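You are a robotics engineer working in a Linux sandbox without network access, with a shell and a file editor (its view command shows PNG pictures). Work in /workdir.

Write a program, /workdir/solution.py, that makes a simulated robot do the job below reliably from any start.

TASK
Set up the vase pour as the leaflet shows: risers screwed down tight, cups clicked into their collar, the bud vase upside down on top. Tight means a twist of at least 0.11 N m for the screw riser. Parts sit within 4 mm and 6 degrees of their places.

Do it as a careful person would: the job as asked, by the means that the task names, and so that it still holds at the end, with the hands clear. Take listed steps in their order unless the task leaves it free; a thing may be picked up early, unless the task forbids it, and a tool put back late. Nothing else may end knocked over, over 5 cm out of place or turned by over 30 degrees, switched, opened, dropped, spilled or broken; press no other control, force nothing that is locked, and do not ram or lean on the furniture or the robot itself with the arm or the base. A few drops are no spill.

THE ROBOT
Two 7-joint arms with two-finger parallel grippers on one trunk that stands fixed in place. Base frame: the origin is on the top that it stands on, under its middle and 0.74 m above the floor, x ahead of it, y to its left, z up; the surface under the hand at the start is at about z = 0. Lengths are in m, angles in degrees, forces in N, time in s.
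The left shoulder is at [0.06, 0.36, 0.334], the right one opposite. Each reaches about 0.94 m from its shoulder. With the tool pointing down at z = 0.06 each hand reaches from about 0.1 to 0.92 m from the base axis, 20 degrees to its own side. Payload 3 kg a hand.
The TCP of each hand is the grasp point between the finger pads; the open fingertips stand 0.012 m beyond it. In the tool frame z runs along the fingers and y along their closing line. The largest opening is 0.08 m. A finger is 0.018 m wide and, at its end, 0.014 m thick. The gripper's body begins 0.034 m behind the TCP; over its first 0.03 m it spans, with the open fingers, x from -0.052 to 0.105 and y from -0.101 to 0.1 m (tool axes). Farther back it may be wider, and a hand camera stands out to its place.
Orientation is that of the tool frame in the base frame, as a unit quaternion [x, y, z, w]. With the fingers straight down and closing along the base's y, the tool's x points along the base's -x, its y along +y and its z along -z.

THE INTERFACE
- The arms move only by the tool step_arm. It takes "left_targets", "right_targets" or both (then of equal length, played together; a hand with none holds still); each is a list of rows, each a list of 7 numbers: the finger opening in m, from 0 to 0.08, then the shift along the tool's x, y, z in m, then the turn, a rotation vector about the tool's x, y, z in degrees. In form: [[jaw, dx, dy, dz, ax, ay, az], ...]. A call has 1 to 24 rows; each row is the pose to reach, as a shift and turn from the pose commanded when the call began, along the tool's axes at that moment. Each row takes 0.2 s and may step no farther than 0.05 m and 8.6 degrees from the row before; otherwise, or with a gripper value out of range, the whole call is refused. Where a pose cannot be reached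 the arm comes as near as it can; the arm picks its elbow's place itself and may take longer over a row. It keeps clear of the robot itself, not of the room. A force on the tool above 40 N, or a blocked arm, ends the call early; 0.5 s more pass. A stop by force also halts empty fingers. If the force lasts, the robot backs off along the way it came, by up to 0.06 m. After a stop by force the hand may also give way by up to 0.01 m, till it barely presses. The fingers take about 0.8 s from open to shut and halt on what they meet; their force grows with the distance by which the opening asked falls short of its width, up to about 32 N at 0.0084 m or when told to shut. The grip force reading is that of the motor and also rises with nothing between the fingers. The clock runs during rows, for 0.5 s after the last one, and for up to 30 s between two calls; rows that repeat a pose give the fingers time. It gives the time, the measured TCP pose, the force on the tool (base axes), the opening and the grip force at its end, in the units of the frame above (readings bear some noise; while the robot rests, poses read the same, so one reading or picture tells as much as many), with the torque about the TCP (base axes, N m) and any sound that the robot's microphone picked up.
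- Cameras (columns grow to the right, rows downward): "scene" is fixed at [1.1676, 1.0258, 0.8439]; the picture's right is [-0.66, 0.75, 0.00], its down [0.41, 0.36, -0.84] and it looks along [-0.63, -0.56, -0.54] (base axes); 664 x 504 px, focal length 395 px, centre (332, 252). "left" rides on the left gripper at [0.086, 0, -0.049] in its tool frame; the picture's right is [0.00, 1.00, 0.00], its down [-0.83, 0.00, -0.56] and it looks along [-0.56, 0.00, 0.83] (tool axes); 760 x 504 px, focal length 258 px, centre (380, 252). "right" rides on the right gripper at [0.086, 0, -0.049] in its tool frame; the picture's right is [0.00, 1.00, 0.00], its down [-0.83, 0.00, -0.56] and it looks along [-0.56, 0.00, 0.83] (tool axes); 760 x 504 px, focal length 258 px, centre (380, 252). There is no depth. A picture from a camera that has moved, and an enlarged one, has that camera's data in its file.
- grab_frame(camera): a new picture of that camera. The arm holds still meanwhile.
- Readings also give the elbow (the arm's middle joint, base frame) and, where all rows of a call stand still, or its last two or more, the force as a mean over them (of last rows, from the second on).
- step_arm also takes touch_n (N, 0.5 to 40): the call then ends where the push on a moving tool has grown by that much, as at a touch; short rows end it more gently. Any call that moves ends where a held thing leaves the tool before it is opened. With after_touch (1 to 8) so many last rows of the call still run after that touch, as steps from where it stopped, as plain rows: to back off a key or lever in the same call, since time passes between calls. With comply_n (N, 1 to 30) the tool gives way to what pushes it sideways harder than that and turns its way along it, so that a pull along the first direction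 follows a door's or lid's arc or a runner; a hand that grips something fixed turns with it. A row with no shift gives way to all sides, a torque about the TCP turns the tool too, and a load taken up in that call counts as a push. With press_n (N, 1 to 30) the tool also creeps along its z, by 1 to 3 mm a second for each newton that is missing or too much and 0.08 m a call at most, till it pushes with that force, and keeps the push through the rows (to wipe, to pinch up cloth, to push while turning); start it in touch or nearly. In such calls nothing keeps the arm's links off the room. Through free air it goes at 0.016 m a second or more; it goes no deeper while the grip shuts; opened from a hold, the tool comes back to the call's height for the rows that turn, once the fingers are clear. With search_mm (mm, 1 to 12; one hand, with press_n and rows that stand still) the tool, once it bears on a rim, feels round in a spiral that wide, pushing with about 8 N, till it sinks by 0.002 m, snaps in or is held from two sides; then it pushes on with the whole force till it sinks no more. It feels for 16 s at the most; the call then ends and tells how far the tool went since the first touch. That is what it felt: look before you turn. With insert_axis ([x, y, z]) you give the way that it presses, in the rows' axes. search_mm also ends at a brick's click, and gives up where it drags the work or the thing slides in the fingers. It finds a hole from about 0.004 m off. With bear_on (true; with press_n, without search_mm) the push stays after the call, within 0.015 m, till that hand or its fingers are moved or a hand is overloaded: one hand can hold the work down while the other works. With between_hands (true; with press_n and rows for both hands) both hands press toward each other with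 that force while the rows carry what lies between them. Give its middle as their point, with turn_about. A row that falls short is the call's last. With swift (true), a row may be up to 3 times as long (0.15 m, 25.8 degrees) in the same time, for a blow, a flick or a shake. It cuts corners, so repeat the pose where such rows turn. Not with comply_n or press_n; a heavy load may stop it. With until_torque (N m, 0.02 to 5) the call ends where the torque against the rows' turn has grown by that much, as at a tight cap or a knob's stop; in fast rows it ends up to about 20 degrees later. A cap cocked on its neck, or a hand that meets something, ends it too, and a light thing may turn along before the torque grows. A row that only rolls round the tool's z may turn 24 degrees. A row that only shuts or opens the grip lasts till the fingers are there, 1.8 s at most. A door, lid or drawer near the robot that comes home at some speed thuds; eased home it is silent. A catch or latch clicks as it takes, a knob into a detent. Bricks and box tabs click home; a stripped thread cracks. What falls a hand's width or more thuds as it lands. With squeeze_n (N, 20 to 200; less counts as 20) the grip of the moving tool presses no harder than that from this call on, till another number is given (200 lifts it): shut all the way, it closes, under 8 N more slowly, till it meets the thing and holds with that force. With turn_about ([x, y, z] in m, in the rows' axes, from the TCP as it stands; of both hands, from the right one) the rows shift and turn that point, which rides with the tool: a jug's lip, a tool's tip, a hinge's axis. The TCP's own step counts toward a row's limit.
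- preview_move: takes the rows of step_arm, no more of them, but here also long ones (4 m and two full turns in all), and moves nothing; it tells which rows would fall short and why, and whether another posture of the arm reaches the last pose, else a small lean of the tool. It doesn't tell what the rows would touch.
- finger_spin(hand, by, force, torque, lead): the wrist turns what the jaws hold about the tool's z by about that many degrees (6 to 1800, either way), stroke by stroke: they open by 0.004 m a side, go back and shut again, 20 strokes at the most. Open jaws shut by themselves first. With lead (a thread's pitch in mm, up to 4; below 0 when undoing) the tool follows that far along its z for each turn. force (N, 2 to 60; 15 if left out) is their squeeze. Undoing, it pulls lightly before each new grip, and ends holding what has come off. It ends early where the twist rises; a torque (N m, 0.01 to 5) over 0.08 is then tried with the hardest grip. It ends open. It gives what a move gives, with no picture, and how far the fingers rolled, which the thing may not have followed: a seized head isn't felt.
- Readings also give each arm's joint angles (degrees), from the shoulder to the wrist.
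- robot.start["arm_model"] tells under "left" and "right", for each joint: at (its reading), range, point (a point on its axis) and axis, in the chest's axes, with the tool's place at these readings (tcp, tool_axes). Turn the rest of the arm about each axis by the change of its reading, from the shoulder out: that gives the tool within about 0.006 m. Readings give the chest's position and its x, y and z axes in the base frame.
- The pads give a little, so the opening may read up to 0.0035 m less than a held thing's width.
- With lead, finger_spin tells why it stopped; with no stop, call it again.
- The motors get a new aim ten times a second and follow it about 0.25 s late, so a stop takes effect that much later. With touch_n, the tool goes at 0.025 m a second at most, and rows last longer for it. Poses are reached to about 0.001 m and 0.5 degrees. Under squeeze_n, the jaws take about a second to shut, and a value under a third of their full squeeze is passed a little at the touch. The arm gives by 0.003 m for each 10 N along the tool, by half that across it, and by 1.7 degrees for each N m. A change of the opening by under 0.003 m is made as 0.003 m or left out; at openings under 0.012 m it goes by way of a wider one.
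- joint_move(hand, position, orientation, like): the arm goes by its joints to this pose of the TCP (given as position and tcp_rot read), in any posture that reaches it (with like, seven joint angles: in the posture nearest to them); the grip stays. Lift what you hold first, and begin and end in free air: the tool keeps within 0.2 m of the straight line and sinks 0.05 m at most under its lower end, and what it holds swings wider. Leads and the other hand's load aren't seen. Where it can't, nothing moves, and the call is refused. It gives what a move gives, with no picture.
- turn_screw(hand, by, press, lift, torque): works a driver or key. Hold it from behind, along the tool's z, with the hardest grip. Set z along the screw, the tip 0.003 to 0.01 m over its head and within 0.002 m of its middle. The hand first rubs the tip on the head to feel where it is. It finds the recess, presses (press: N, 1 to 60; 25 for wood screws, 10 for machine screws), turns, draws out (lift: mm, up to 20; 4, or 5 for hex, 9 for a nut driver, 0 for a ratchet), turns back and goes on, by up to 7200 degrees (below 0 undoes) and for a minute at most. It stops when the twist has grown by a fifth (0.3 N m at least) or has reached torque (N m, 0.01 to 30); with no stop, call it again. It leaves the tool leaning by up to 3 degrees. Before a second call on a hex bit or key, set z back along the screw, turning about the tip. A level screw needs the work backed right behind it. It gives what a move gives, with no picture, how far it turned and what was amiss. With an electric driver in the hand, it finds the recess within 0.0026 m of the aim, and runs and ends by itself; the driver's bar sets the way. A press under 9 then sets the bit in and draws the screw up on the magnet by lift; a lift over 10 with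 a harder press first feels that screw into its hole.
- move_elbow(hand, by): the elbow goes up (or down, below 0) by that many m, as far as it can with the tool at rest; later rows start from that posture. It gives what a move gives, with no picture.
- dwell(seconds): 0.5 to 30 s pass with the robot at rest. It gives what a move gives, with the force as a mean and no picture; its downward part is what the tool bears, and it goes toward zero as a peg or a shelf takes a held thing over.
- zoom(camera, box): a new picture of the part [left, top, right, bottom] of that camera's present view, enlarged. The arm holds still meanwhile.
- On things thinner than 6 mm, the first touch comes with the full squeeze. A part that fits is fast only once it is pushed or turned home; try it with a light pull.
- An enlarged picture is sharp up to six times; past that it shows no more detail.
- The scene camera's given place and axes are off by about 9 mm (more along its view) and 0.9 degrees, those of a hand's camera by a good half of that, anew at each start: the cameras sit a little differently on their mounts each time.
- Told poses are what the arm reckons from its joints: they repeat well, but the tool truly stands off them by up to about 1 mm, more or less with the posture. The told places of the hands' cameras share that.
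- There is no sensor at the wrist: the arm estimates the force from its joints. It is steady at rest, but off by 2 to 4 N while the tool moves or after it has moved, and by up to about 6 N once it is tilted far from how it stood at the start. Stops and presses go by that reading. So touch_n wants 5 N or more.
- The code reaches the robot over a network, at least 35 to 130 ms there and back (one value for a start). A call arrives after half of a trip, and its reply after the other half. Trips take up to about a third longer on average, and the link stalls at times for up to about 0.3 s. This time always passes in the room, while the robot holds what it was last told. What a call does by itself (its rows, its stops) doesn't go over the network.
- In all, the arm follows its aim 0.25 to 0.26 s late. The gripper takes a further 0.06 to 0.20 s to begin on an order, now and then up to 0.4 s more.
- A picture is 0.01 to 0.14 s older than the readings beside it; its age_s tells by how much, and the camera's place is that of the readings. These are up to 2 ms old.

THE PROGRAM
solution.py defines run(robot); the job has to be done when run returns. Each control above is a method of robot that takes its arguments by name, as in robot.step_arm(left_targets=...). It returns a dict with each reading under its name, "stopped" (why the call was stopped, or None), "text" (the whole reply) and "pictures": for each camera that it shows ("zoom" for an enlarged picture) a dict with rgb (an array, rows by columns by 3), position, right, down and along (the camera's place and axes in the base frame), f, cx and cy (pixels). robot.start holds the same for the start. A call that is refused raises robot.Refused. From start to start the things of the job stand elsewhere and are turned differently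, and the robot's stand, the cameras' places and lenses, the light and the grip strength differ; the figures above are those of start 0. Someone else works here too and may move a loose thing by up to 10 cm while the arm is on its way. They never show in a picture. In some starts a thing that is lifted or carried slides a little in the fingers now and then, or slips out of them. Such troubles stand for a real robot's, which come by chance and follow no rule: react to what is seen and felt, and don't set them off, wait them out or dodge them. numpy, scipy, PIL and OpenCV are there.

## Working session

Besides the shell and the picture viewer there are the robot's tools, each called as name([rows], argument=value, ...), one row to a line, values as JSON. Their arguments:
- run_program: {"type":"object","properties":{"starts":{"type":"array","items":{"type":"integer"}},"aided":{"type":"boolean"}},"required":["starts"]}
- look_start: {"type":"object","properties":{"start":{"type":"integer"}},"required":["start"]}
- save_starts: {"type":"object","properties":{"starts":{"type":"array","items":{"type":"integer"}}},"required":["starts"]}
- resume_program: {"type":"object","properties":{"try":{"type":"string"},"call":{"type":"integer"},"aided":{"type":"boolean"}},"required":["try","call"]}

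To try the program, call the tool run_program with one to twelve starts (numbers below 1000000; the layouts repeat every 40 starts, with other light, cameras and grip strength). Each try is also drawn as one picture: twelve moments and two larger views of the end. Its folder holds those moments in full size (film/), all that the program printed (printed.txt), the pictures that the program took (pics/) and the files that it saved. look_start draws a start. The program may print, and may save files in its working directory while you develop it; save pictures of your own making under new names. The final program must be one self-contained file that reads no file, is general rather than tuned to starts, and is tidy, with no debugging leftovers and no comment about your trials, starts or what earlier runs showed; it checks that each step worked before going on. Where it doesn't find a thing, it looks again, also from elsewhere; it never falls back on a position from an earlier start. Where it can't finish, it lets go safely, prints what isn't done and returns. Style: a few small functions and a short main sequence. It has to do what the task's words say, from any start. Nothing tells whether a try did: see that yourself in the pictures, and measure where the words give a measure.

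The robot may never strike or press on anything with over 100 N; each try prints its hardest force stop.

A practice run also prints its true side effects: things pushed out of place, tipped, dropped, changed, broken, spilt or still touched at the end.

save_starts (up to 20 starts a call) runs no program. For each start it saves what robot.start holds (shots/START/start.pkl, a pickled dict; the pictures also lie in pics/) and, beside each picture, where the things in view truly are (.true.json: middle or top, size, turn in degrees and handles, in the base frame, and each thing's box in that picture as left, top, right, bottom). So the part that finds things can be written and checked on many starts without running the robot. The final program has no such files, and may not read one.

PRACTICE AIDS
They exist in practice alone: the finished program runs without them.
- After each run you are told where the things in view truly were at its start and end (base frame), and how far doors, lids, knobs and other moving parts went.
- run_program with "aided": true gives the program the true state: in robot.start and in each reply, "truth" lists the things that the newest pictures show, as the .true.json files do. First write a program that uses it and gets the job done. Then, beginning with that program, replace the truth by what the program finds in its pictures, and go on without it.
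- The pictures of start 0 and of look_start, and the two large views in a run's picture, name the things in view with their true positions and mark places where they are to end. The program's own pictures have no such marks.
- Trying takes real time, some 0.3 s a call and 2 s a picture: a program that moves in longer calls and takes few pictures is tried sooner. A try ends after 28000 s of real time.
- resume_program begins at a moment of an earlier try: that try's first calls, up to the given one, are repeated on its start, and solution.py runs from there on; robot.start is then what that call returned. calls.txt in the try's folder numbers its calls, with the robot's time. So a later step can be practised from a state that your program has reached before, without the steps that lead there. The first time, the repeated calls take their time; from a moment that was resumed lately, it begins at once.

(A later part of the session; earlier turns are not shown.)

run_program(starts=[6,8,10,11,13,15], aided=true)

```text
start 6: the program ran to its end; ended at 1663 s after 643 calls; force stops 0; side effects: none; picture: runs/027_start6/film.png
truly, at the start (base frame, m): drip pan middle [0.571, -0.049, 0.014], turned -6.0 degrees; white canvas middle [0.646, 0.263, 0.045], turned 100.0 degrees; pocket level middle [0.557, -0.222, 0.023], turned -23.0 degrees; wide cup middle [0.483, 0.173, 0.047], turned 154.0 degrees; bud vase middle [0.363, 0.297, 0.028], turned 100.0 degrees; screw riser middle [0.658, -0.394, 0.026], turned 165.0 degrees; screw riser middle [0.697, -0.255, 0.026], turned -147.0 degrees; screw riser middle [0.626, -0.308, 0.026], turned -175.0 degrees; screw riser middle [0.698, -0.336, 0.026], turned 131.0 degrees; cup collar middle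 [0.566, -0.417, 0.022], turned -4.0 degrees; slim cup middle [0.55, -0.277, 0.026], turned 49.0 degrees; parts board middle [0.596, 0.254, 0.025], turned 100.0 degrees; parts board middle [0.588, -0.333, 0.005], turned 75.0 degrees; paint-stained t-shirt middle [0.34, -0.585, 0.054], its own corners (two of the hem, then the upper outer ends) [[0.319, -0.679, 0.002], [0.323, -0.642, 0.001], [0.418, -0.683, 0.021], [0.356, -0.68, 0.002]], the middle of its top edge [0.339, -0.536, 0.099], 12% lying open; leaflet middle [0.242, -0.034, 0.133], turned 109.0 degrees
truly, at the end (base frame, m): drip pan middle [0.564, -0.058, 0.014], turned -8.0 degrees; white canvas middle [0.564, -0.058, 0.057], turned 173.0 degrees; pocket level middle [0.486, -0.046, 0.079], turned 82.0 degrees; wide cup middle [0.564, -0.058, 0.102], turned 154.0 degrees; bud vase middle [0.564, -0.057, 0.214], turned -46.0 degrees; screw riser middle [0.622, -0.105, 0.035], turned 179.0 degrees; screw riser middle [0.495, -0.087, 0.035], turned -89.0 degrees; screw riser middle [0.633, -0.028, 0.035], turned 15.0 degrees; screw riser middle [0.506, -0.011, 0.035], turned 48.0 degrees; cup collar middle [0.564, -0.058, 0.142], turned 11.0 degrees; slim cup middle [0.564, -0.058, 0.201], turned 24.0 degrees; paint-stained t-shirt middle [0.34, -0.585, 0.054], its own corners (two of the hem, then the upper outer ends) [[0.319, -0.679, 0.002], [0.323, -0.642, 0.001], [0.418, -0.683, 0.021], [0.356, -0.68, 0.002]], the middle of its top edge [0.339, -0.536, 0.099], 12% lying open; parts board middle [0.588, -0.333, 0.005], turned 75.0 degrees; parts board middle [0.596, 0.254, 0.025], turned 100.0 degrees
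Setback: no room to handle the riser
Setback: no room to handle the level
Setback: the collar has moved
Setback: the fingertips did not meet the slim cup

start 8: the program ran to its end; ended at 1683 s after 626 calls; force stops 0; side effects: none; picture: runs/027_start8/film.png
truly, at the start (base frame, m): drip pan middle [0.571, 0.059, 0.014], turned 4.0 degrees; white canvas middle [0.648, 0.325, 0.045], turned 80.0 degrees; pocket level middle [0.665, -0.19, 0.023], turned 166.0 degrees; wide cup middle [0.488, 0.256, 0.047], turned -96.0 degrees; bud vase middle [0.372, 0.362, 0.052], turned 1.0 degrees; screw riser middle [0.717, -0.126, 0.017], turned 70.0 degrees; screw riser middle [0.749, -0.324, 0.017], turned -24.0 degrees; screw riser middle [0.552, -0.135, 0.026], turned 12.0 degrees; screw riser middle [0.572, -0.254, 0.026], turned 153.0 degrees; cup collar middle [0.497, -0.249, 0.022], turned -99.0 degrees; slim cup middle [0.548, -0.309, 0.026], turned 82.0 degrees; parts board middle [0.598, 0.334, 0.025], turned 80.0 degrees; parts board middle [0.579, -0.246, 0.005], turned 76.0 degrees; paint-stained t-shirt middle [0.34, -0.485, 0.054], its own corners (two of the hem, then the upper outer ends) [[0.319, -0.579, 0.002], [0.323, -0.542, 0.001], [0.418, -0.583, 0.021], [0.356, -0.58, 0.002]], the middle of its top edge [0.339, -0.436, 0.099], 12% lying open; leaflet middle [0.292, 0.103, 0.133], turned 90.0 degrees
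truly, at the end (base frame, m): drip pan middle [0.569, 0.056, 0.014], turned 3.0 degrees; white canvas middle [0.57, 0.057, 0.057], turned -178.0 degrees; pocket level middle [0.49, 0.053, 0.079], turned -87.0 degrees; wide cup middle [0.571, 0.056, 0.102], turned -127.0 degrees; bud vase middle [0.571, 0.056, 0.214], turned 164.0 degrees; screw riser middle [0.635, 0.021, 0.035], turned -2.0 degrees; screw riser middle [0.507, 0.015, 0.035], turned 93.0 degrees; cup collar middle [0.571, 0.056, 0.142], turned -114.0 degrees; slim cup middle [0.571, 0.056, 0.201], turned 180.0 degrees; paint-stained t-shirt middle [0.34, -0.485, 0.054], its own corners (two of the hem, then the upper outer ends) [[0.319, -0.579, 0.002], [0.323, -0.542, 0.001], [0.418, -0.583, 0.021], [0.356, -0.58, 0.002]], the middle of its top edge [0.339, -0.436, 0.099], 12% lying open; parts board middle [0.579, -0.246, 0.005], turned 76.0 degrees; parts board middle [0.599, 0.334, 0.025], turned 80.0 degrees
Setback: the canvas has moved

start 10: the program ran to its end; ended at 1501 s after 535 calls; force stops 0; side effects: none; picture: runs/027_start10/film.png
truly, at the start (base frame, m): drip pan middle [0.501, 0.023, 0.014], turned -14.0 degrees; white canvas middle [0.582, 0.31, 0.045], turned 90.0 degrees; pocket level middle [0.608, -0.214, 0.023], turned 179.0 degrees; wide cup middle [0.427, 0.226, 0.047], turned -101.0 degrees; bud vase middle [0.389, 0.351, 0.061], turned -120.0 degrees; screw riser middle [0.674, -0.343, 0.026], turned -66.0 degrees; screw riser middle [0.594, -0.289, 0.026], turned -148.0 degrees; screw riser middle [0.567, -0.375, 0.026], turned -88.0 degrees; screw riser middle [0.659, -0.398, 0.026], turned 106.0 degrees; cup collar middle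 [0.484, -0.342, 0.022], turned 55.0 degrees; slim cup middle [0.463, -0.175, 0.026], turned 37.0 degrees; parts board middle [0.532, 0.31, 0.025], turned 90.0 degrees; parts board middle [0.537, -0.288, 0.005], turned 89.0 degrees; paint-stained t-shirt middle [0.29, -0.535, 0.054], its own corners (two of the hem, then the upper outer ends) [[0.269, -0.629, 0.002], [0.273, -0.592, 0.001], [0.368, -0.633, 0.021], [0.306, -0.63, 0.002]], the middle of its top edge [0.289, -0.486, 0.099], 12% lying open; leaflet middle [0.186, 0.032, 0.133], turned 97.0 degrees
truly, at the end (base frame, m): drip pan middle [0.498, 0.021, 0.014], turned -15.0 degrees; white canvas middle [0.5, 0.021, 0.057], turned 165.0 degrees; pocket level middle [0.422, 0.043, 0.079], turned -105.0 degrees; wide cup middle [0.5, 0.023, 0.102], turned -102.0 degrees; bud vase middle [0.389, 0.351, 0.061], turned -120.0 degrees; screw riser middle [0.426, 0.001, 0.035], turned -105.0 degrees; screw riser middle [0.55, -0.032, 0.035], turned 27.0 degrees; cup collar middle [0.5, 0.023, 0.142], turned 69.0 degrees; slim cup middle [0.572, -0.137, 0.017], turned 61.0 degrees; paint-stained t-shirt middle [0.29, -0.535, 0.054], its own corners (two of the hem, then the upper outer ends) [[0.269, -0.629, 0.002], [0.273, -0.592, 0.001], [0.368, -0.633, 0.021], [0.306, -0.63, 0.002]], the middle of its top edge [0.289, -0.486, 0.099], 12% lying open; parts board middle [0.532, 0.31, 0.025], turned 90.0 degrees; parts board middle [0.537, -0.288, 0.005], turned 89.0 degrees
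Setback: the right hand was held up
Setback: the slim cup is no longer in the fingers
Setback: the right hand was held up
Setback: the slim cup is no longer in the fingers
Setback: no room to handle the slim cup
Setback: nothing can be moved out of the way
Setback: no room to handle the slim cup
Setback: nothing can be moved out of the way
Setback: no room to handle the slim cup
Not done: slim cup, vase

start 11: the program ran to its end; ended at 1615 s after 587 calls; force stops 0; side effects: none; picture: runs/027_start11/film.png
truly, at the start (base frame, m): drip pan middle [0.504, -0.054, 0.014], turned 89.0 degrees; white canvas middle [0.552, 0.257, 0.045], turned 89.0 degrees; pocket level middle [0.646, -0.266, 0.023], turned 158.0 degrees; wide cup middle [0.414, 0.179, 0.047], turned 76.0 degrees; bud vase middle [0.415, 0.348, 0.061], turned 3.0 degrees; screw riser middle [0.676, -0.426, 0.026], turned -138.0 degrees; screw riser middle [0.638, -0.346, 0.026], turned 47.0 degrees; screw riser middle [0.503, -0.251, 0.026], turned 75.0 degrees; screw riser middle [0.515, -0.321, 0.026], turned -129.0 degrees; cup collar middle [0.466, -0.403, 0.022], turned 94.0 degrees; slim cup middle [0.453, -0.328, 0.026], turned 50.0 degrees; parts board middle [0.537, -0.338, 0.005], turned 94.0 degrees; paint-stained t-shirt middle [0.29, -0.585, 0.054], its own corners (two of the hem, then the upper outer ends) [[0.269, -0.679, 0.002], [0.273, -0.642, 0.001], [0.368, -0.684, 0.021], [0.306, -0.68, 0.002]], the middle of its top edge [0.289, -0.536, 0.099], 12% lying open; parts board middle [0.502, 0.258, 0.025], turned 89.0 degrees
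truly, at the end (base frame, m): drip pan middle [0.503, -0.054, 0.014], turned 85.0 degrees; white canvas middle [0.504, -0.054, 0.057], turned 86.0 degrees; pocket level middle [0.498, -0.133, 0.079], turned 175.0 degrees; wide cup middle [0.505, -0.053, 0.102], turned 76.0 degrees; bud vase middle [0.503, -0.054, 0.214], turned 147.0 degrees; screw riser middle [0.459, -0.114, 0.035], turned -17.0 degrees; screw riser middle [0.536, -0.121, 0.035], turned -2.0 degrees; screw riser middle [0.546, 0.007, 0.035], turned -14.0 degrees; screw riser middle [0.47, 0.013, 0.035], turned -165.0 degrees; cup collar middle [0.505, -0.053, 0.142], turned 125.0 degrees; slim cup middle [0.505, -0.053, 0.201], turned -180.0 degrees; paint-stained t-shirt middle [0.29, -0.585, 0.054], its own corners (two of the hem, then the upper outer ends) [[0.269, -0.679, 0.002], [0.273, -0.642, 0.001], [0.368, -0.684, 0.021], [0.306, -0.68, 0.002]], the middle of its top edge [0.289, -0.536, 0.099], 12% lying open; parts board middle [0.537, -0.338, 0.005], turned 94.0 degrees; parts board middle [0.502, 0.258, 0.025], turned 89.0 degrees
Setback: no room to handle the riser

start 13: the program ran to its end; ended at 1812 s after 674 calls; force stops 0; side effects: none; picture: runs/027_start13/film.png
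truly, at the start (base frame, m): drip pan middle [0.547, 0.037, 0.014], turned -168.0 degrees; white canvas middle [0.58, 0.3, 0.045], turned 90.0 degrees; pocket level middle [0.619, -0.2, 0.023], turned 57.0 degrees; wide cup middle [0.435, 0.257, 0.047], turned -75.0 degrees; screw riser middle [0.455, -0.168, 0.026], turned 150.0 degrees; screw riser middle [0.557, -0.34, 0.026], turned 8.0 degrees; screw riser middle [0.534, -0.205, 0.026], turned 35.0 degrees; screw riser middle [0.622, -0.333, 0.026], turned 47.0 degrees; cup collar middle [0.469, -0.345, 0.022], turned 23.0 degrees; slim cup middle [0.453, -0.262, 0.026], turned -96.0 degrees; parts board middle [0.494, -0.276, 0.005], turned 86.0 degrees; parts board middle [0.53, 0.3, 0.025], turned 90.0 degrees; paint-stained t-shirt middle [0.29, -0.535, 0.054], its own corners (two of the hem, then the upper outer ends) [[0.269, -0.629, 0.002], [0.273, -0.592, 0.001], [0.368, -0.633, 0.021], [0.306, -0.63, 0.002]], the middle of its top edge [0.289, -0.486, 0.099], 12% lying open; leaflet middle [0.183, -0.008, 0.133], turned 92.0 degrees
truly, at the end (base frame, m): drip pan middle [0.543, 0.028, 0.014], turned -170.0 degrees; white canvas middle [0.543, 0.029, 0.057], turned -169.0 degrees; pocket level middle [0.622, 0.042, 0.079], turned 100.0 degrees; wide cup middle [0.542, 0.028, 0.102], turned -135.0 degrees; bud vase middle [0.541, 0.029, 0.214], turned -90.0 degrees; screw riser middle [0.613, 0.002, 0.035], turned 179.0 degrees; screw riser middle [0.487, -0.021, 0.035], turned -179.0 degrees; cup collar middle [0.542, 0.028, 0.142], turned 23.0 degrees; slim cup middle [0.542, 0.028, 0.201], turned -150.0 degrees; paint-stained t-shirt middle [0.29, -0.535, 0.054], its own corners (two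 of the hem, then the upper outer ends) [[0.269, -0.629, 0.002], [0.273, -0.592, 0.001], [0.368, -0.633, 0.021], [0.306, -0.63, 0.002]], the middle of its top edge [0.289, -0.486, 0.099], 12% lying open; parts board middle [0.53, 0.3, 0.025], turned 90.0 degrees; parts board middle [0.494, -0.276, 0.005], turned 86.0 degrees
Setback: no room to carry the canvas
Setback: the canvas has moved
Setback: the canvas has moved
Setback: the collar has moved

start 15: the program ran to its end; ended at 2087 s after 885 calls; force stops 0; side effects: none; picture: runs/027_start15/film.png
truly, at the start (base frame, m): drip pan middle [0.555, -0.044, 0.014], turned 91.0 degrees; white canvas middle [0.647, 0.242, 0.045], turned 89.0 degrees; pocket level middle [0.723, -0.236, 0.023], turned 169.0 degrees; wide cup middle [0.434, 0.152, 0.043], turned 85.0 degrees; bud vase middle [0.486, 0.384, 0.056], turned 118.0 degrees; screw riser middle [0.704, -0.423, 0.026], turned -162.0 degrees; screw riser middle [0.608, -0.226, 0.026], turned 8.0 degrees; screw riser middle [0.523, -0.438, 0.026], turned -133.0 degrees; screw riser middle [0.52, -0.242, 0.026], turned 30.0 degrees; cup collar middle [0.541, -0.364, 0.022], turned -76.0 degrees; slim cup middle [0.512, -0.296, 0.067], turned 95.0 degrees; parts board middle [0.597, 0.242, 0.025], turned 89.0 degrees; parts board middle [0.595, -0.329, 0.005], turned 95.0 degrees; paint-stained t-shirt middle [0.34, -0.585, 0.054], its own corners (two of the hem, then the upper outer ends) [[0.319, -0.679, 0.002], [0.323, -0.642, 0.001], [0.418, -0.684, 0.021], [0.356, -0.68, 0.002]], the middle of its top edge [0.339, -0.536, 0.099], 12% lying open
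truly, at the end (base frame, m): drip pan middle [0.553, -0.049, 0.014], turned 89.0 degrees; white canvas middle [0.554, -0.049, 0.057], turned 88.0 degrees; pocket level middle [0.553, -0.129, 0.079], turned 179.0 degrees; wide cup middle [0.554, -0.05, 0.102], turned 118.0 degrees; bud vase middle [0.553, -0.049, 0.214], turned -148.0 degrees; screw riser middle [0.59, -0.114, 0.035], turned 59.0 degrees; screw riser middle [0.593, 0.014, 0.035], turned 27.0 degrees; screw riser middle [0.513, -0.112, 0.035], turned -147.0 degrees; screw riser middle [0.516, 0.016, 0.035], turned 15.0 degrees; cup collar middle [0.554, -0.05, 0.142], turned -91.0 degrees; slim cup middle [0.554, -0.05, 0.201], turned 94.0 degrees; paint-stained t-shirt middle [0.34, -0.585, 0.054], its own corners (two of the hem, then the upper outer ends) [[0.319, -0.679, 0.002], [0.323, -0.642, 0.001], [0.418, -0.684, 0.021], [0.356, -0.68, 0.002]], the middle of its top edge [0.339, -0.536, 0.099], 12% lying open; parts board middle [0.595, -0.329, 0.005], turned 95.0 degrees; parts board middle [0.597, 0.242, 0.025], turned 89.0 degrees
Setback: no room to handle the riser
Setback: the riser has moved
Setback: no room to handle the riser
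Setback: the riser is no longer in the fingers
Setback: the riser is no longer in the fingers
Setback: no room to handle the riser
Setback: the canvas has moved
Setback: the canvas has moved
Setback: the left hand was held up
Setback: the wide cup is no longer in the fingers
Setback: the canvas has moved
```

```bash
cd /workdir; ls; wc -l src/*.py; ls runs | tail -20; cat lg.sh
```

```text
build.py
cache
cal9.pkl
dev.py
e1.py
e2.py
e3.py
ed.py
few.py
fixes.pkl
found0.pkl
found1.pkl
found10.pkl
found11.pkl
found2.pkl
found3.pkl
found4.pkl
found5.pkl
found6.pkl
found7.pkl
found8.pkl
found9.pkl
hv.py
lg.sh
lib0.py
lint.py
m.png
m2.png
mall.sh
mo.txt
mock.py
mont.py
o.txt
o1.txt
o2.txt
pads.pkl
pics
pv.py
runs
scenes.py
shots
solution.py
src
start0
t.py
t10.py
t11.py
t12.py
t13.py
t14.py
t15.py
t16.py
t17.py
t18.py
t19.py
t2.py
t20.py
t21.py
t22.py
t23.py
t24.py
t25.py
t26.py
t27.py
t28.py
t29.py
t3.py
t30.py
t31.py
t32.py
t33.py
t34.py
t35.py
t36.py
t37.py
t38.py
t39.py
t4.py
t40.py
t41.py
t42.py
t43.py
t44.py
t5.py
t6.py
t7.py
t8.py
t9.py
tv.py
xcarry.py
xhand.py
  120 src/a_geom.py
   73 src/b_kin.py
   99 src/c_shape.py
  163 src/d_cam.py
  211 src/e_see.py
  139 src/f_world.py
  206 src/g_arm.py
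  162 src/h_survey.py
  257 src/i_handle.py
  123 src/j_canvas.py
  227 src/k_job.py
   48 src/x_base.py
   16 src/x_cal.py
   99 src/x_dev.py
   23 src/x_e1.py
   15 src/x_e2.py
 1981 total
022_start5
022_start6
023_start1
023_start2
023_start7
023_start9
024_start1
024_start11
024_start9
025_start0
025_start3
025_start4
025_start6
026_start0
027_start10
027_start11
027_start13
027_start15
027_start6
027_start8
# lg.sh dir from to [width] : compact log between calls
awk -F'|' -v a=$2 -v b=$3 '$1+0>=a && $1+0<=b' runs/$1/log.txt | grep -v "joint_move\|^     " | sed "s/the force on the tool changed by as much as was asked; the commanded pose now lies on the row.*/touch/; s/stopped in row/STOP/; s/ (right hand)//; s/ (left hand)//; s/    step_arm/ s/" | cut -c1-${4:-170}
```

```bash
cd /workdir; cat src/k_job.py; cat src/i_handle.py
```

```text
# ---------------------------------------------------------------- the steps of the leaflet

# What each part sits on, the height of its middle when it is set there, and how deep it then is in or over its seat.
SEATS = {RISER: (PAN, 0.0425, 0.008), CANVAS: (PAN, 0.056, 0), LEVEL: (CANVAS, 0.0785, 0), WIDE: (CANVAS, 0.1025, 0),
         COLLAR: (WIDE, 0.1435, 0.009), SLIM: (COLLAR, 0.202, 0.011), VASE: (COLLAR, 0.214, 0.0965)}
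LEVEL_OFFSET, RISER_BODY, TIGHT_TOP = -0.08, 0.036, 0.0485
THREAD_PITCH, TIGHT = 1.25, 0.25
MOST_TURNS, MOST_SETBACKS = 45, 9


def place_of(scene, kind):
    """Where the next part of a kind belongs."""
    pan, (base, height, _) = scene.pan, SEATS[kind]
    if base is PAN:
        spot = apply(pan.T, STUDS[scene.count(RISER)]) if kind is RISER else pan.middle
    elif base is CANVAS:
        spot = (pan.middle + scene.part(CANVAS).middle) / 2 + pan.T[:3, 0] * LEVEL_OFFSET * (kind is LEVEL)
    else:
        spot = scene.part(base).middle
    return pose(spot * (X + Y) + Z * height, pan.T[:3, :3] @ turn(Z, 90 * (kind is LEVEL)))


def in_place(scene, thing, gap, degrees, rise=0.005):
    place = place_of(scene, thing.kind)
    twist = 0 if thing.kind.round else abs(wrap(angle(thing.T[:3, 0], place[:3, 0]), 180))
    return (flat_gap(thing.middle, place[:3, 3]) < gap and abs(thing.middle[2] - place[2, 3]) < rise
            and max(angle(thing.axis, Z), twist) < degrees)


def choose(scene, kind):
    """The loose part of a kind that is nearest to done or else has most room; if none shows, its place is looked at."""
    def merit(thing):
        others = [other for other in [*scene.loose, *scene.fixed] if other is not thing]
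        room = min(other.distance(thing.skin).min() for other in others)
        return in_place(scene, thing, 0.006, 15, 0.015) + (scene.pan.distance(thing.middle) < 0.03) / 2 + room + scene.whims(1)[0] / 10

    if not any(thing.kind is kind for thing in scene.loose):
        scene.loose.append(Thing(kind, place_of(scene, kind)))
    return max((thing for thing in scene.loose if thing.kind is kind), key=merit)


def keep_free(scene, room, thing):
    """No other loose thing may reach into the room."""
    for other in scene.loose:
        if other is not thing and min(room.distance(other.skin).min(), other.distance(room.skin).min()) < 0.003:
            raise Blocked(f"the {other.kind.name} is in the way", other.middle)


def seat(arm, tool, depth):
    """Lowers the held part to its place, feeling round for the seat if it bears on a rim, and lets go there."""
    name, slack, above = arm.held.kind.name, min(0.6 * depth, 0.008) or 0.01, arm.T
    short = touch_down(arm, tool)
    if depth and short > slack:
        arm.call("step_arm", **arm.rows([arm.T] * 3), press_n=8, search_mm=4, insert_axis=(-arm.T[2, :3]).tolist())
        short = touch_down(arm, shifted(arm.T, Z * (tool - arm.T)[2, 3]))
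    if not -0.006 < short < slack:
        arm.slide(raised(arm.T, above[2, 3]), step=0.01)
        raise Trouble(f"the {name} did not find its seat")
    return let_go(arm)


def bring(arms, scene, kind):
    """Takes a part to its place, turning it over on the way if need be; gives the arm and the part."""
    thing, (base, _, depth) = choose(scene, kind), SEATS[kind]
    for _ in range(4):
        arm = arm_for(arms, thing.middle)
        measure(arm, scene.pan if base is CANVAS else scene.part(base))
        if in_place(scene, locate(arm, thing), 0.004 if depth else 0.015, 8, 0.015 if kind is RISER else 0.005):
            return arm, thing
        place = place_of(scene, kind)
        keep_free(scene, Thing(kind, place), thing)
        try:
            pick(arm, thing, like_frames(kind, place), depth)
        except Blocked:
            if thing.axis[2] > 0.9:
                raise
            thing = turn_over(arm, thing)
        else:
            return arm, seat(arm, hover(arm, like_frames(kind, place), depth, scene.part(base)), depth)
    raise Trouble(f"the {kind.name} does not stay upright")


def feel_top(arm, thing, top):
    """Sets the fingertips on the face of a thing that is top above its foot; gives that face's height."""
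    tool = come_over(arm, thing, top + FINGERTIP, 0.023)
    arm.move(shifted(tool, Z * 0.012))
    if not arm.sink(shifted(tool, -Z * 0.008)):
        raise Trouble(f"the fingertips did not meet the {thing.kind.name}")
    return arm.T[2, 3] - FINGERTIP


def screw_down(arm, riser):
    """Turns a riser that sits on its stud till the twist rises, and feels that it is down on the nut."""
    keep_free(arm.scene, post(riser.middle * (X + Y) + Z * 0.068, 0.125, 0.2), riser)
    arm.move(come_over(arm, riser, END_GRIP[RISER] + 0.003, 0.052), touch_n=8)
    tight = any("twist" in (arm.call("finger_spin", hand=arm.side, by=1200, torque=TIGHT, lead=THREAD_PITCH)["stopped"] or "")
                for _ in range(4))
    arm.jaw = arm.width
    back_off(arm)
    riser.T = pose(riser.middle * (X + Y) + Z * (TIGHT_TOP - RISER_BODY + RISER.height / 2))
    top = feel_top(arm, riser, RISER_BODY)
    back_off(arm)
    if not tight or abs(top - TIGHT_TOP) > 0.0025:
        raise Trouble("the riser is not tight on its nut")


def press_home(arm, thing):
    """Pushes on the top of a part that sits in its seat, harder and harder, till it snaps in."""
    seated = SEATS[thing.kind][1] + thing.kind.height / 2
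    top, snapped = feel_top(arm, thing, thing.kind.height), False
    rest = arm.T
    for _ in range(8 if top < seated + 0.004 else 0):
        reply = arm.call("step_arm", **arm.rows([shifted(arm.T, -Z * 0.003)] * 3))
        snapped = "snap" in reply["text"]
        if snapped or reply["stopped"]:
            break
    arm.slide(shifted(arm.T, Z * 0.03), step=0.005)
    arm.move(shifted(rest, Z * BACK_OFF))
    if not snapped and top > seated:
        raise Trouble(f"the {thing.kind.name} did not click")


def centre(arm, thing, clicked=()):
    """Shifts a standing part, with the parts that are clicked to it, till it is seen upright in its place on the canvas."""
    for allowed in (0.0014, 0.0018, 0.0022, 0.0028)[thing.kind in (SLIM, VASE):]:
        measure(arm, thing)
        target = place_of(arm.scene, WIDE if thing.kind.round else LEVEL)
        twist = 0 if thing.kind.round else wrap(bearing(target[:3, 0]) - bearing(thing.T[:3, 0]), 180)
        if thing.axis[2] < 0.99:
            break
        if flat_gap(thing.middle, target[:3, 3]) < allowed and abs(twist) < 3:
            return thing
        jaw = opening(thing.kind, np.eye(4))
        tool = come_over(arm, thing, END_GRIP[thing.kind] + 0.003, jaw)
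        goal = pose(target[:3, 3] * (X + Y) + Z * tool[2, 3], turn(Z, twist) @ tool[:3, :3])
        arm.move(tool, touch_n=8)
        close_on(arm, Thing(thing.kind, inverse(tool) @ thing.T))
        for stop in (arm.T, goal):
            arm.move(shifted(stop, Z * 0.003), step=0.003)
        touch_down(arm, goal)
        arm.set_jaw(jaw)
        for part in (thing, *clicked):
            part.T = goal @ inverse(tool) @ part.T
        back_off(arm)
    raise Trouble(f"the {thing.kind.name} does not stand in its place")


def fit_riser(arms, scene, kind):
    arm, riser = bring(arms, scene, kind)
    screw_down(arm, riser)
    return riser


def fit_canvas(arms, scene, kind):
    canvas = choose(scene, kind)
    for _ in range(4):
        measure(arm_for(arms, scene.pan.middle), scene.pan)
        measure(arm_for(arms, canvas.middle), canvas)
        if in_place(scene, canvas, 0.0035, 2.5, 0.004):
            return canvas
        keep_free(scene, Thing(kind, place_of(scene, kind)), canvas)
        lay_canvas(arms, canvas, place_of(scene, kind))
    raise Trouble("the canvas does not lie flat on the risers")


def stand(arms, scene, kind):
    return centre(*bring(arms, scene, kind))


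def click_on(arms, scene, kind):
    arm, thing = bring(arms, scene, kind)
    press_home(arm, thing)
    thing.T = place_of(scene, kind)
    return centre(arm, thing, [part for part in scene.built if part.kind in (WIDE, COLLAR)])


STEPS = {RISER: fit_riser, CANVAS: fit_canvas, LEVEL: stand, WIDE: stand, COLLAR: click_on, SLIM: click_on, VASE: stand}


def left_to_do(scene):
    return [kind for kind in STEPS for _ in range(PARTS[kind] - scene.count(kind))]


def free_hands(arms, scene):
    """Puts down what is held and draws the fingers back from whatever they are near."""
    for arm in arms:
        if arm.held:
            arm.retreat([LIFT * Z])
            put_down(arm, resting_frames(scene, arm.held, near_to(arm.T[:3, 3]), (0, 90, -90, 180)))
        elif not arm.is_clear(arm.q[None], hand_balls(OPEN), 0.015):
            arm.set_jaw(max(arm.jaw, min(OPEN, arm.width + 0.015)))
            back_off(arm)


def do_next(arms, scene, trouble):
    """Sorts out the last trouble, if any, and builds in the next part."""
    if isinstance(trouble, Blocked) and not any(arm.held for arm in arms):
        make_room(arms, scene, trouble.room)
    elif trouble or not scene.pan:
        free_hands(arms, scene)
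        survey(arms, scene)
    kind = left_to_do(scene)[0]
    part = STEPS[kind](arms, scene, kind)
    scene.loose.remove(part)
    scene.built.append(part)


def run(robot):
    scene, trouble = Scene(), None
    arms = [Arm(robot, side, scene) for side in ("right", "left")]
    arms[0].other, arms[1].other = arms[::-1]
    for _ in range(MOST_TURNS):
        if left_to_do(scene) and scene.setbacks < MOST_SETBACKS:
            try:
                do_next(arms, scene, trouble)
                trouble, scene.setbacks = None, 0
            except Trouble as latest:
                trouble, scene.setbacks = latest, scene.setbacks + 1
                print("Setback:", trouble)
    with suppress(Trouble):
        free_hands(arms, scene)
        for arm in arms:
            arm.park()
    if left_to_do(scene):
        print("Not done:", ", ".join(kind.name for kind in left_to_do(scene)))


# ---------------------------------------------------------------- picking and placing

# Heights above a part's foot at which it is gripped from its top, and from its side.
END_GRIP = {RISER: 0.022, SLIM: 0.095, WIDE: 0.058, COLLAR: 0.0245, VASE: 0.085, LEVEL: 0.016}
SIDE_GRIPS = {RISER: (0.022, 0.027), SLIM: (0.07, 0.088, 0.05, 0.025), WIDE: (0.025, 0.045), COLLAR: (0.008,),
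              VASE: (0.059, 0.074, 0.044, 0.022), LEVEL: (0.016, 0.024)}
STANDING_TILTS = {RISER: (0, 8, -8, 16, -16)}
HOVER = 0.02


def grip_at(kind, height, pitch, short=0.003):
    """The tool in a thing's frame, a little short of its axis at height; at pitch 0 it comes from the thing's top."""
    return pose(Z * (height - kind.height / 2), downward(0, pitch)) @ pose(-Z * short)


def side_grips(kind):
    """Grips across a thing's axis, each with its cost; shallow ones and those from foot to top come last."""
    pitches = np.arange(-180, 180, 7.5)
    grips = [(grip_at(kind, height, pitch, short), cost + 0.2 * rank ** 2) for short, cost in ((-0.002, 0), (0.003, 0.8))
             for rank, height in enumerate(SIDE_GRIPS[kind]) for pitch in pitches]
    grips += [(grip_at(kind, SIDE_GRIPS[kind][0], pitch, 0.007), 2.5) for pitch in (75, 90, 105, -75, -90, -105)]
    if kind is LEVEL:
        grips += [(pose(rot=turn(X, 90)) @ grip_at(kind, kind.height / 2, pitch, 0.012), 1) for pitch in pitches]
    return grips + [(pose(X * 0.003, axes(-X, side * Y)), 3.5) for side in (-1, 1) if kind is RISER]


def grips_for(thing):
    """The grips that suit the way a thing rests, each with its cost."""
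    kind = thing.kind
    if thing.axis[2] < 0.9:
        return side_grips(kind)
    from_top = [(grip_at(kind, END_GRIP[kind], pitch), abs(pitch) / 12) for pitch in (0, 10, -10, 20, -20, 30, -30)]
    return from_top + [(grip, cost + 2) for grip, cost in side_grips(kind)[::2]]


def opening(kind, grip):
    return min(OPEN, np.ptp(kind.skin @ grip[:3, 1]) + 0.015)


def squeeze(kind):
    return 200 if kind in (RISER, LEVEL) else 20


def like_frames(kind, T):
    """The frames in which a thing fills the same room as in T, each at no cost."""
    T = pose(T[:3, 3], axes(T[:3, 2], Z + 0.001 * X)) if kind.round else T
    return [(T @ pose(rot=turn(Z, a)), 0) for a in range(0, 360, 15 if kind.round else 180)]


def pick_frames(thing):
    """The frames in which a thing may be gripped; the level also rolls into line with pads that come a little askew."""
    frames = like_frames(thing.kind, thing.T)
    return frames + [(T @ pose(rot=turn(X, roll)), 3) for T, _ in frames for roll in (-15, 15) if thing.kind is LEVEL]


def near_to(point):
    return lambda spots: -0.15 * np.linalg.norm(spots - point, axis=1)


def resting_frames(scene, thing, liking, tilts):
    """Frames in which a thing rests on a free spot at one of the tilts; leaning and pointing away from the robot cost."""
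    radius = max(np.linalg.norm(thing.kind.skin @ turn(Y, tilt)[:2].T, axis=1).max() for tilt in tilts)
    spots = scene.free_spots(thing, radius, liking)
    if not spots:
        raise Trouble(f"no free spot for the {thing.kind.name}")
    turns = [(turn(Z, yaw) @ turn(Y, tilt), (wrap(tilt, 90) / 12) ** 2) for yaw in range(0, 360, 30) for tilt in tilts]
    return [(rested(thing.kind, rot, spot), cost + 0.15 * rank - 20 * liked + 0.5 * rot[0, 2])
            for rank, (spot, liked) in enumerate(zip(spots, liking(np.array(spots)))) for rot, cost in turns]


def ranked(arm, frames, grip, balls, without=()):
    """The frames in which the hand has room for a grip, each after its cost, the cheapest first."""
    tools = np.array([T for T, _ in frames]) @ grip
    slant, rise = np.abs(tools[:, 2, 1]), tools[:, 2, 2]
    outward = unit((tools[:, :3, 3] - arm.chain.points[0]) * (X + Y))
    cost = [cost for _, cost in frames] + np.arccos(np.clip(-rise, -1, 1)) ** 2 + 4 * slant + arm.scene.whims(len(frames))
    cost += np.sum((0.15 * tools[:, :3, 0] - 0.5 * tools[:, :3, 2]) * outward, 1)
    palms = carried(PALM, tools)
    possible = np.flatnonzero((slant < 0.4) & (rise < 0.4) & np.all(palms[..., 2] > palms[..., 3], 1))
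    if len(possible):
        cost[possible] += arm.scene.risk(carried(balls, tools[possible]), without)
    return sorted(((cost[k], frames[k][0]) for k in possible if np.isfinite(cost[k])), key=lambda pair: pair[0])


def best_reachable(arm, options, grip, balls, lift, without=()):
    """Cost, frame and posture of the best of the ranked frames that the arm can come to and leave."""
    best = np.inf, None, None
    for cost, frame in options[:24]:
        if cost + 0.4 < best[0]:
            tool = frame @ grip
            posture = arm.posture(tool, balls, (-BACK_OFF * tool[:3, 2], lift * Z), without=without)
            if posture is not None and cost + arm.chain.strain(posture) < best[0]:
                best = cost + arm.chain.strain(posture), frame, posture
    return best


def plan_pick(arm, thing, goals, depth):
    """The grip, frame and posture with which the arm best takes a thing to bring it to one of the goals."""
    frames, grips, plans, best = pick_frames(thing), grips_for(thing), [], (np.inf,)
    for grip, cost in grips:
        balls = hand_balls(opening(thing.kind, grip))
        picks = ranked(arm, frames, grip, balls)
        puts = picks and ranked(arm, goals, grip, balls, [thing])
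        if puts:
            plans.append((cost + picks[0][0] + puts[0][0], cost, grip, balls, picks, puts))
    for bound, cost, grip, balls, picks, puts in sorted(plans, key=lambda plan: plan[0])[:20]:
        if bound + 0.6 < best[0]:
            pick_cost, frame, posture = best_reachable(arm, picks, grip, balls, LIFT, [thing])
            if pick_cost < np.inf:
                cost += pick_cost + best_reachable(arm, puts, grip, balls, depth + HOVER, [thing])[0]
                best = (cost, grip, frame, posture) if cost < best[0] else best
    if best[0] == np.inf:
        at_goal = not any(ranked(arm, goals, grip, hand_balls(opening(thing.kind, grip)), [thing]) for grip, _ in grips)
        raise Blocked(f"no room to handle the {thing.kind.name}", goals[0][0][:3, 3] if at_goal else thing.middle)
    return best[1:]


def plan_put(arm, goals, depth):
    """The goal and posture that the arm best takes the held thing to, without turning it more than need be."""
    grip, now = inverse(arm.held.T), arm.T @ arm.held.T
    balls = hand_balls(opening(arm.held.kind, grip))
    goals = [(T, cost + 0.2 * Rotation.from_matrix(now[:3, :3].T @ T[:3, :3]).magnitude() ** 2) for T, cost in goals]
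    cost, goal, posture = best_reachable(arm, ranked(arm, goals, grip, balls), grip, balls, depth + HOVER)
    if cost == np.inf:
        raise Blocked(f"no room for the hand at the {arm.held.kind.name}'s place", goals[0][0][:3, 3])
    return goal, posture


def reach_for(arm, thing, tool, posture):
    """Brings the open fingers round a thing, after a last look that it is still there."""
    arm.set_jaw(opening(thing.kind, inverse(thing.T) @ tool))
    arm.approach(tool, posture, -BACK_OFF * tool[:3, 2])
    if vacated(thing, arm.look()):
        raise Trouble(f"the {thing.kind.name} has moved")
    arm.move(tool, touch_n=8)


def close_on(arm, held):
    """Shuts the fingers on a thing that is posed in the tool frame, and checks their opening."""
    arm.set_jaw(0, squeeze_n=squeeze(held.kind))
    if abs(held.distance(Y * arm.width / 2 + np.outer((-0.006, 0.003, 0.012), Z)).min()) > 0.005:
        raise Trouble(f"the fingers did not close on the {held.kind.name} as they should")


def check_hold(arm, view):
    """Notes how the held thing sits between the pads by now; one that has slid far has to be gripped anew."""
    if arm.grasp:
        slide, distance = slide_between(arm.held, arm.grasp, view)
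        squeezed = abs(view.jaw - arm.grasp.jaw)
        arm.held, arm.grasp = Thing(arm.held.kind, slide @ arm.held.T), view if distance < LONG_SLIDE else None
        if distance > 0.003 or squeezed > 0.003:
            raise Trouble(f"the {arm.held.kind.name} has slid in the fingers")


def pick(arm, thing, goals, depth=0.0):
    """Takes up a loose thing in a way that suits the goals; one that slides in the fingers is put back."""
    grip, frame, posture = plan_pick(arm, thing, goals, depth)
    reach_for(arm, thing, frame @ grip, posture)
    held = Thing(thing.kind, inverse(grip))
    close_on(arm, held)
    arm.held = held
    arm.scene.loose.remove(thing)
    arm.grasp = arm.look()
    arm.move(shifted(arm.T, LIFT * Z))
    try:
        check_hold(arm, arm.look())
    except Trouble:
        touch_down(arm, frame @ grip)
        let_go(arm)
        raise


def hover(arm, goals, depth=0.0, base=None):
    """Carries the held thing over the best of the goals; gives the tool pose that puts it there."""
    goal, posture = plan_put(arm, goals, depth)
    arm.approach(goal @ inverse(arm.held.T), posture, Z * (depth + HOVER))
    view = arm.look()
    check_hold(arm, view)
    if base and vacated(base, view):
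        raise Trouble(f"the {base.kind.name} has moved")
    return goal @ inverse(arm.held.T)


def touch_down(arm, tool, farther=0.012):
    """Lowers the held thing till it bears, to tool or a little farther; gives how far above tool that was."""
    arm.move(raised(tool, arm.T[2, 3]), step=0.01)
    arm.sink(shifted(tool, -Z * farther))
    return arm.T[2, 3] - tool[2, 3]


def let_go(arm):
    """Opens the fingers, draws them back and notes the thing as loose."""
    held, arm.held = arm.held, None
    thing = Thing(held.kind, arm.T @ held.T)
    arm.set_jaw(opening(held.kind, inverse(held.T)))
    arm.scene.loose.append(thing)
    back_off(arm)
    return thing


def back_off(arm):
    arm.retreat([-BACK_OFF * arm.T[:3, 2], BACK_OFF * unit(Z - arm.T[:3, 2]), BACK_OFF * Z])


def put_down(arm, goals):
    touch_down(arm, hover(arm, goals), LONG_SLIDE + 0.01)
    thing = let_go(arm)
    thing.T = settled(thing)
    return thing


def shift_to_spot(arm, thing, liking, tilts):
    """Sets a thing down on a free spot, with its axis at one of the tilts from upright."""
    goals = resting_frames(arm.scene, thing, liking, tilts)
    pick(arm, thing, goals)
    return put_down(arm, goals)


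def turn_over(arm, thing):
    """Sets a thing down a quarter turn nearer to standing on its foot."""
    far = thing.axis[2] < -0.7 or (thing.kind is LEVEL and abs(thing.T[2, 1]) > 0.7)
    tilts = (90, -90) if far else STANDING_TILTS.get(thing.kind, (0,))
    return shift_to_spot(arm, thing, near_to((2 * thing.middle + arm.scene.pan.middle) / 3), tilts)


def make_room(arms, scene, room):
    """Moves the loose thing that most crowds a room to a spot away from it; what was just moved comes last."""
    def crowding(thing):
        return thing.middle[2] - thing.distance(room).min() - (flat_gap(thing.middle, scene.cleared) < 0.015)

    def liking(spots):
        apart = np.linalg.norm(spots[:, None] + Z * thing.kind.height - room, axis=2).min(1)
        return near_to(thing.middle)(spots) + np.minimum(apart - max(0.11, thing.distance(room).min() + 0.07), 0)

    things = [thing for thing in scene.loose if thing.kind is not CANVAS and thing.distance(room).min() < 0.25]
    for thing in sorted(things, key=crowding, reverse=True):
        arm = arm_for(arms, thing.middle)
        tilt = 90 * round(angle(locate(arm, thing).axis, Z) / 90)
        with suppress(Blocked):
            scene.cleared = shift_to_spot(arm, thing, liking, {tilt, -tilt % 360}).middle
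            return
    raise Trouble("nothing can be moved out of the way")


def come_over(arm, thing, height, jaw):
    """Brings the fingers, pointing down, over a standing thing; gives the tool pose at height above its foot."""
    grip, balls = grip_at(thing.kind, height, 0, 0), hand_balls(jaw)
    frames = like_frames(thing.kind, pose(thing.middle, axes(Z, thing.T[:3, 0])))
    frames = [(T, 0.2 * np.radians(angle((T @ grip)[:3, 0], arm.T[:3, 0])) ** 2) for T, _ in frames]
    _, frame, posture = best_reachable(arm, ranked(arm, frames, grip, balls, [thing]), grip, balls, LIFT, [thing])
    if frame is None:
        raise Blocked(f"no room over the {thing.kind.name}", thing.middle)
    arm.set_jaw(jaw)
    arm.approach(frame @ grip, posture, Z * 0.035)
    return frame @ grip
```

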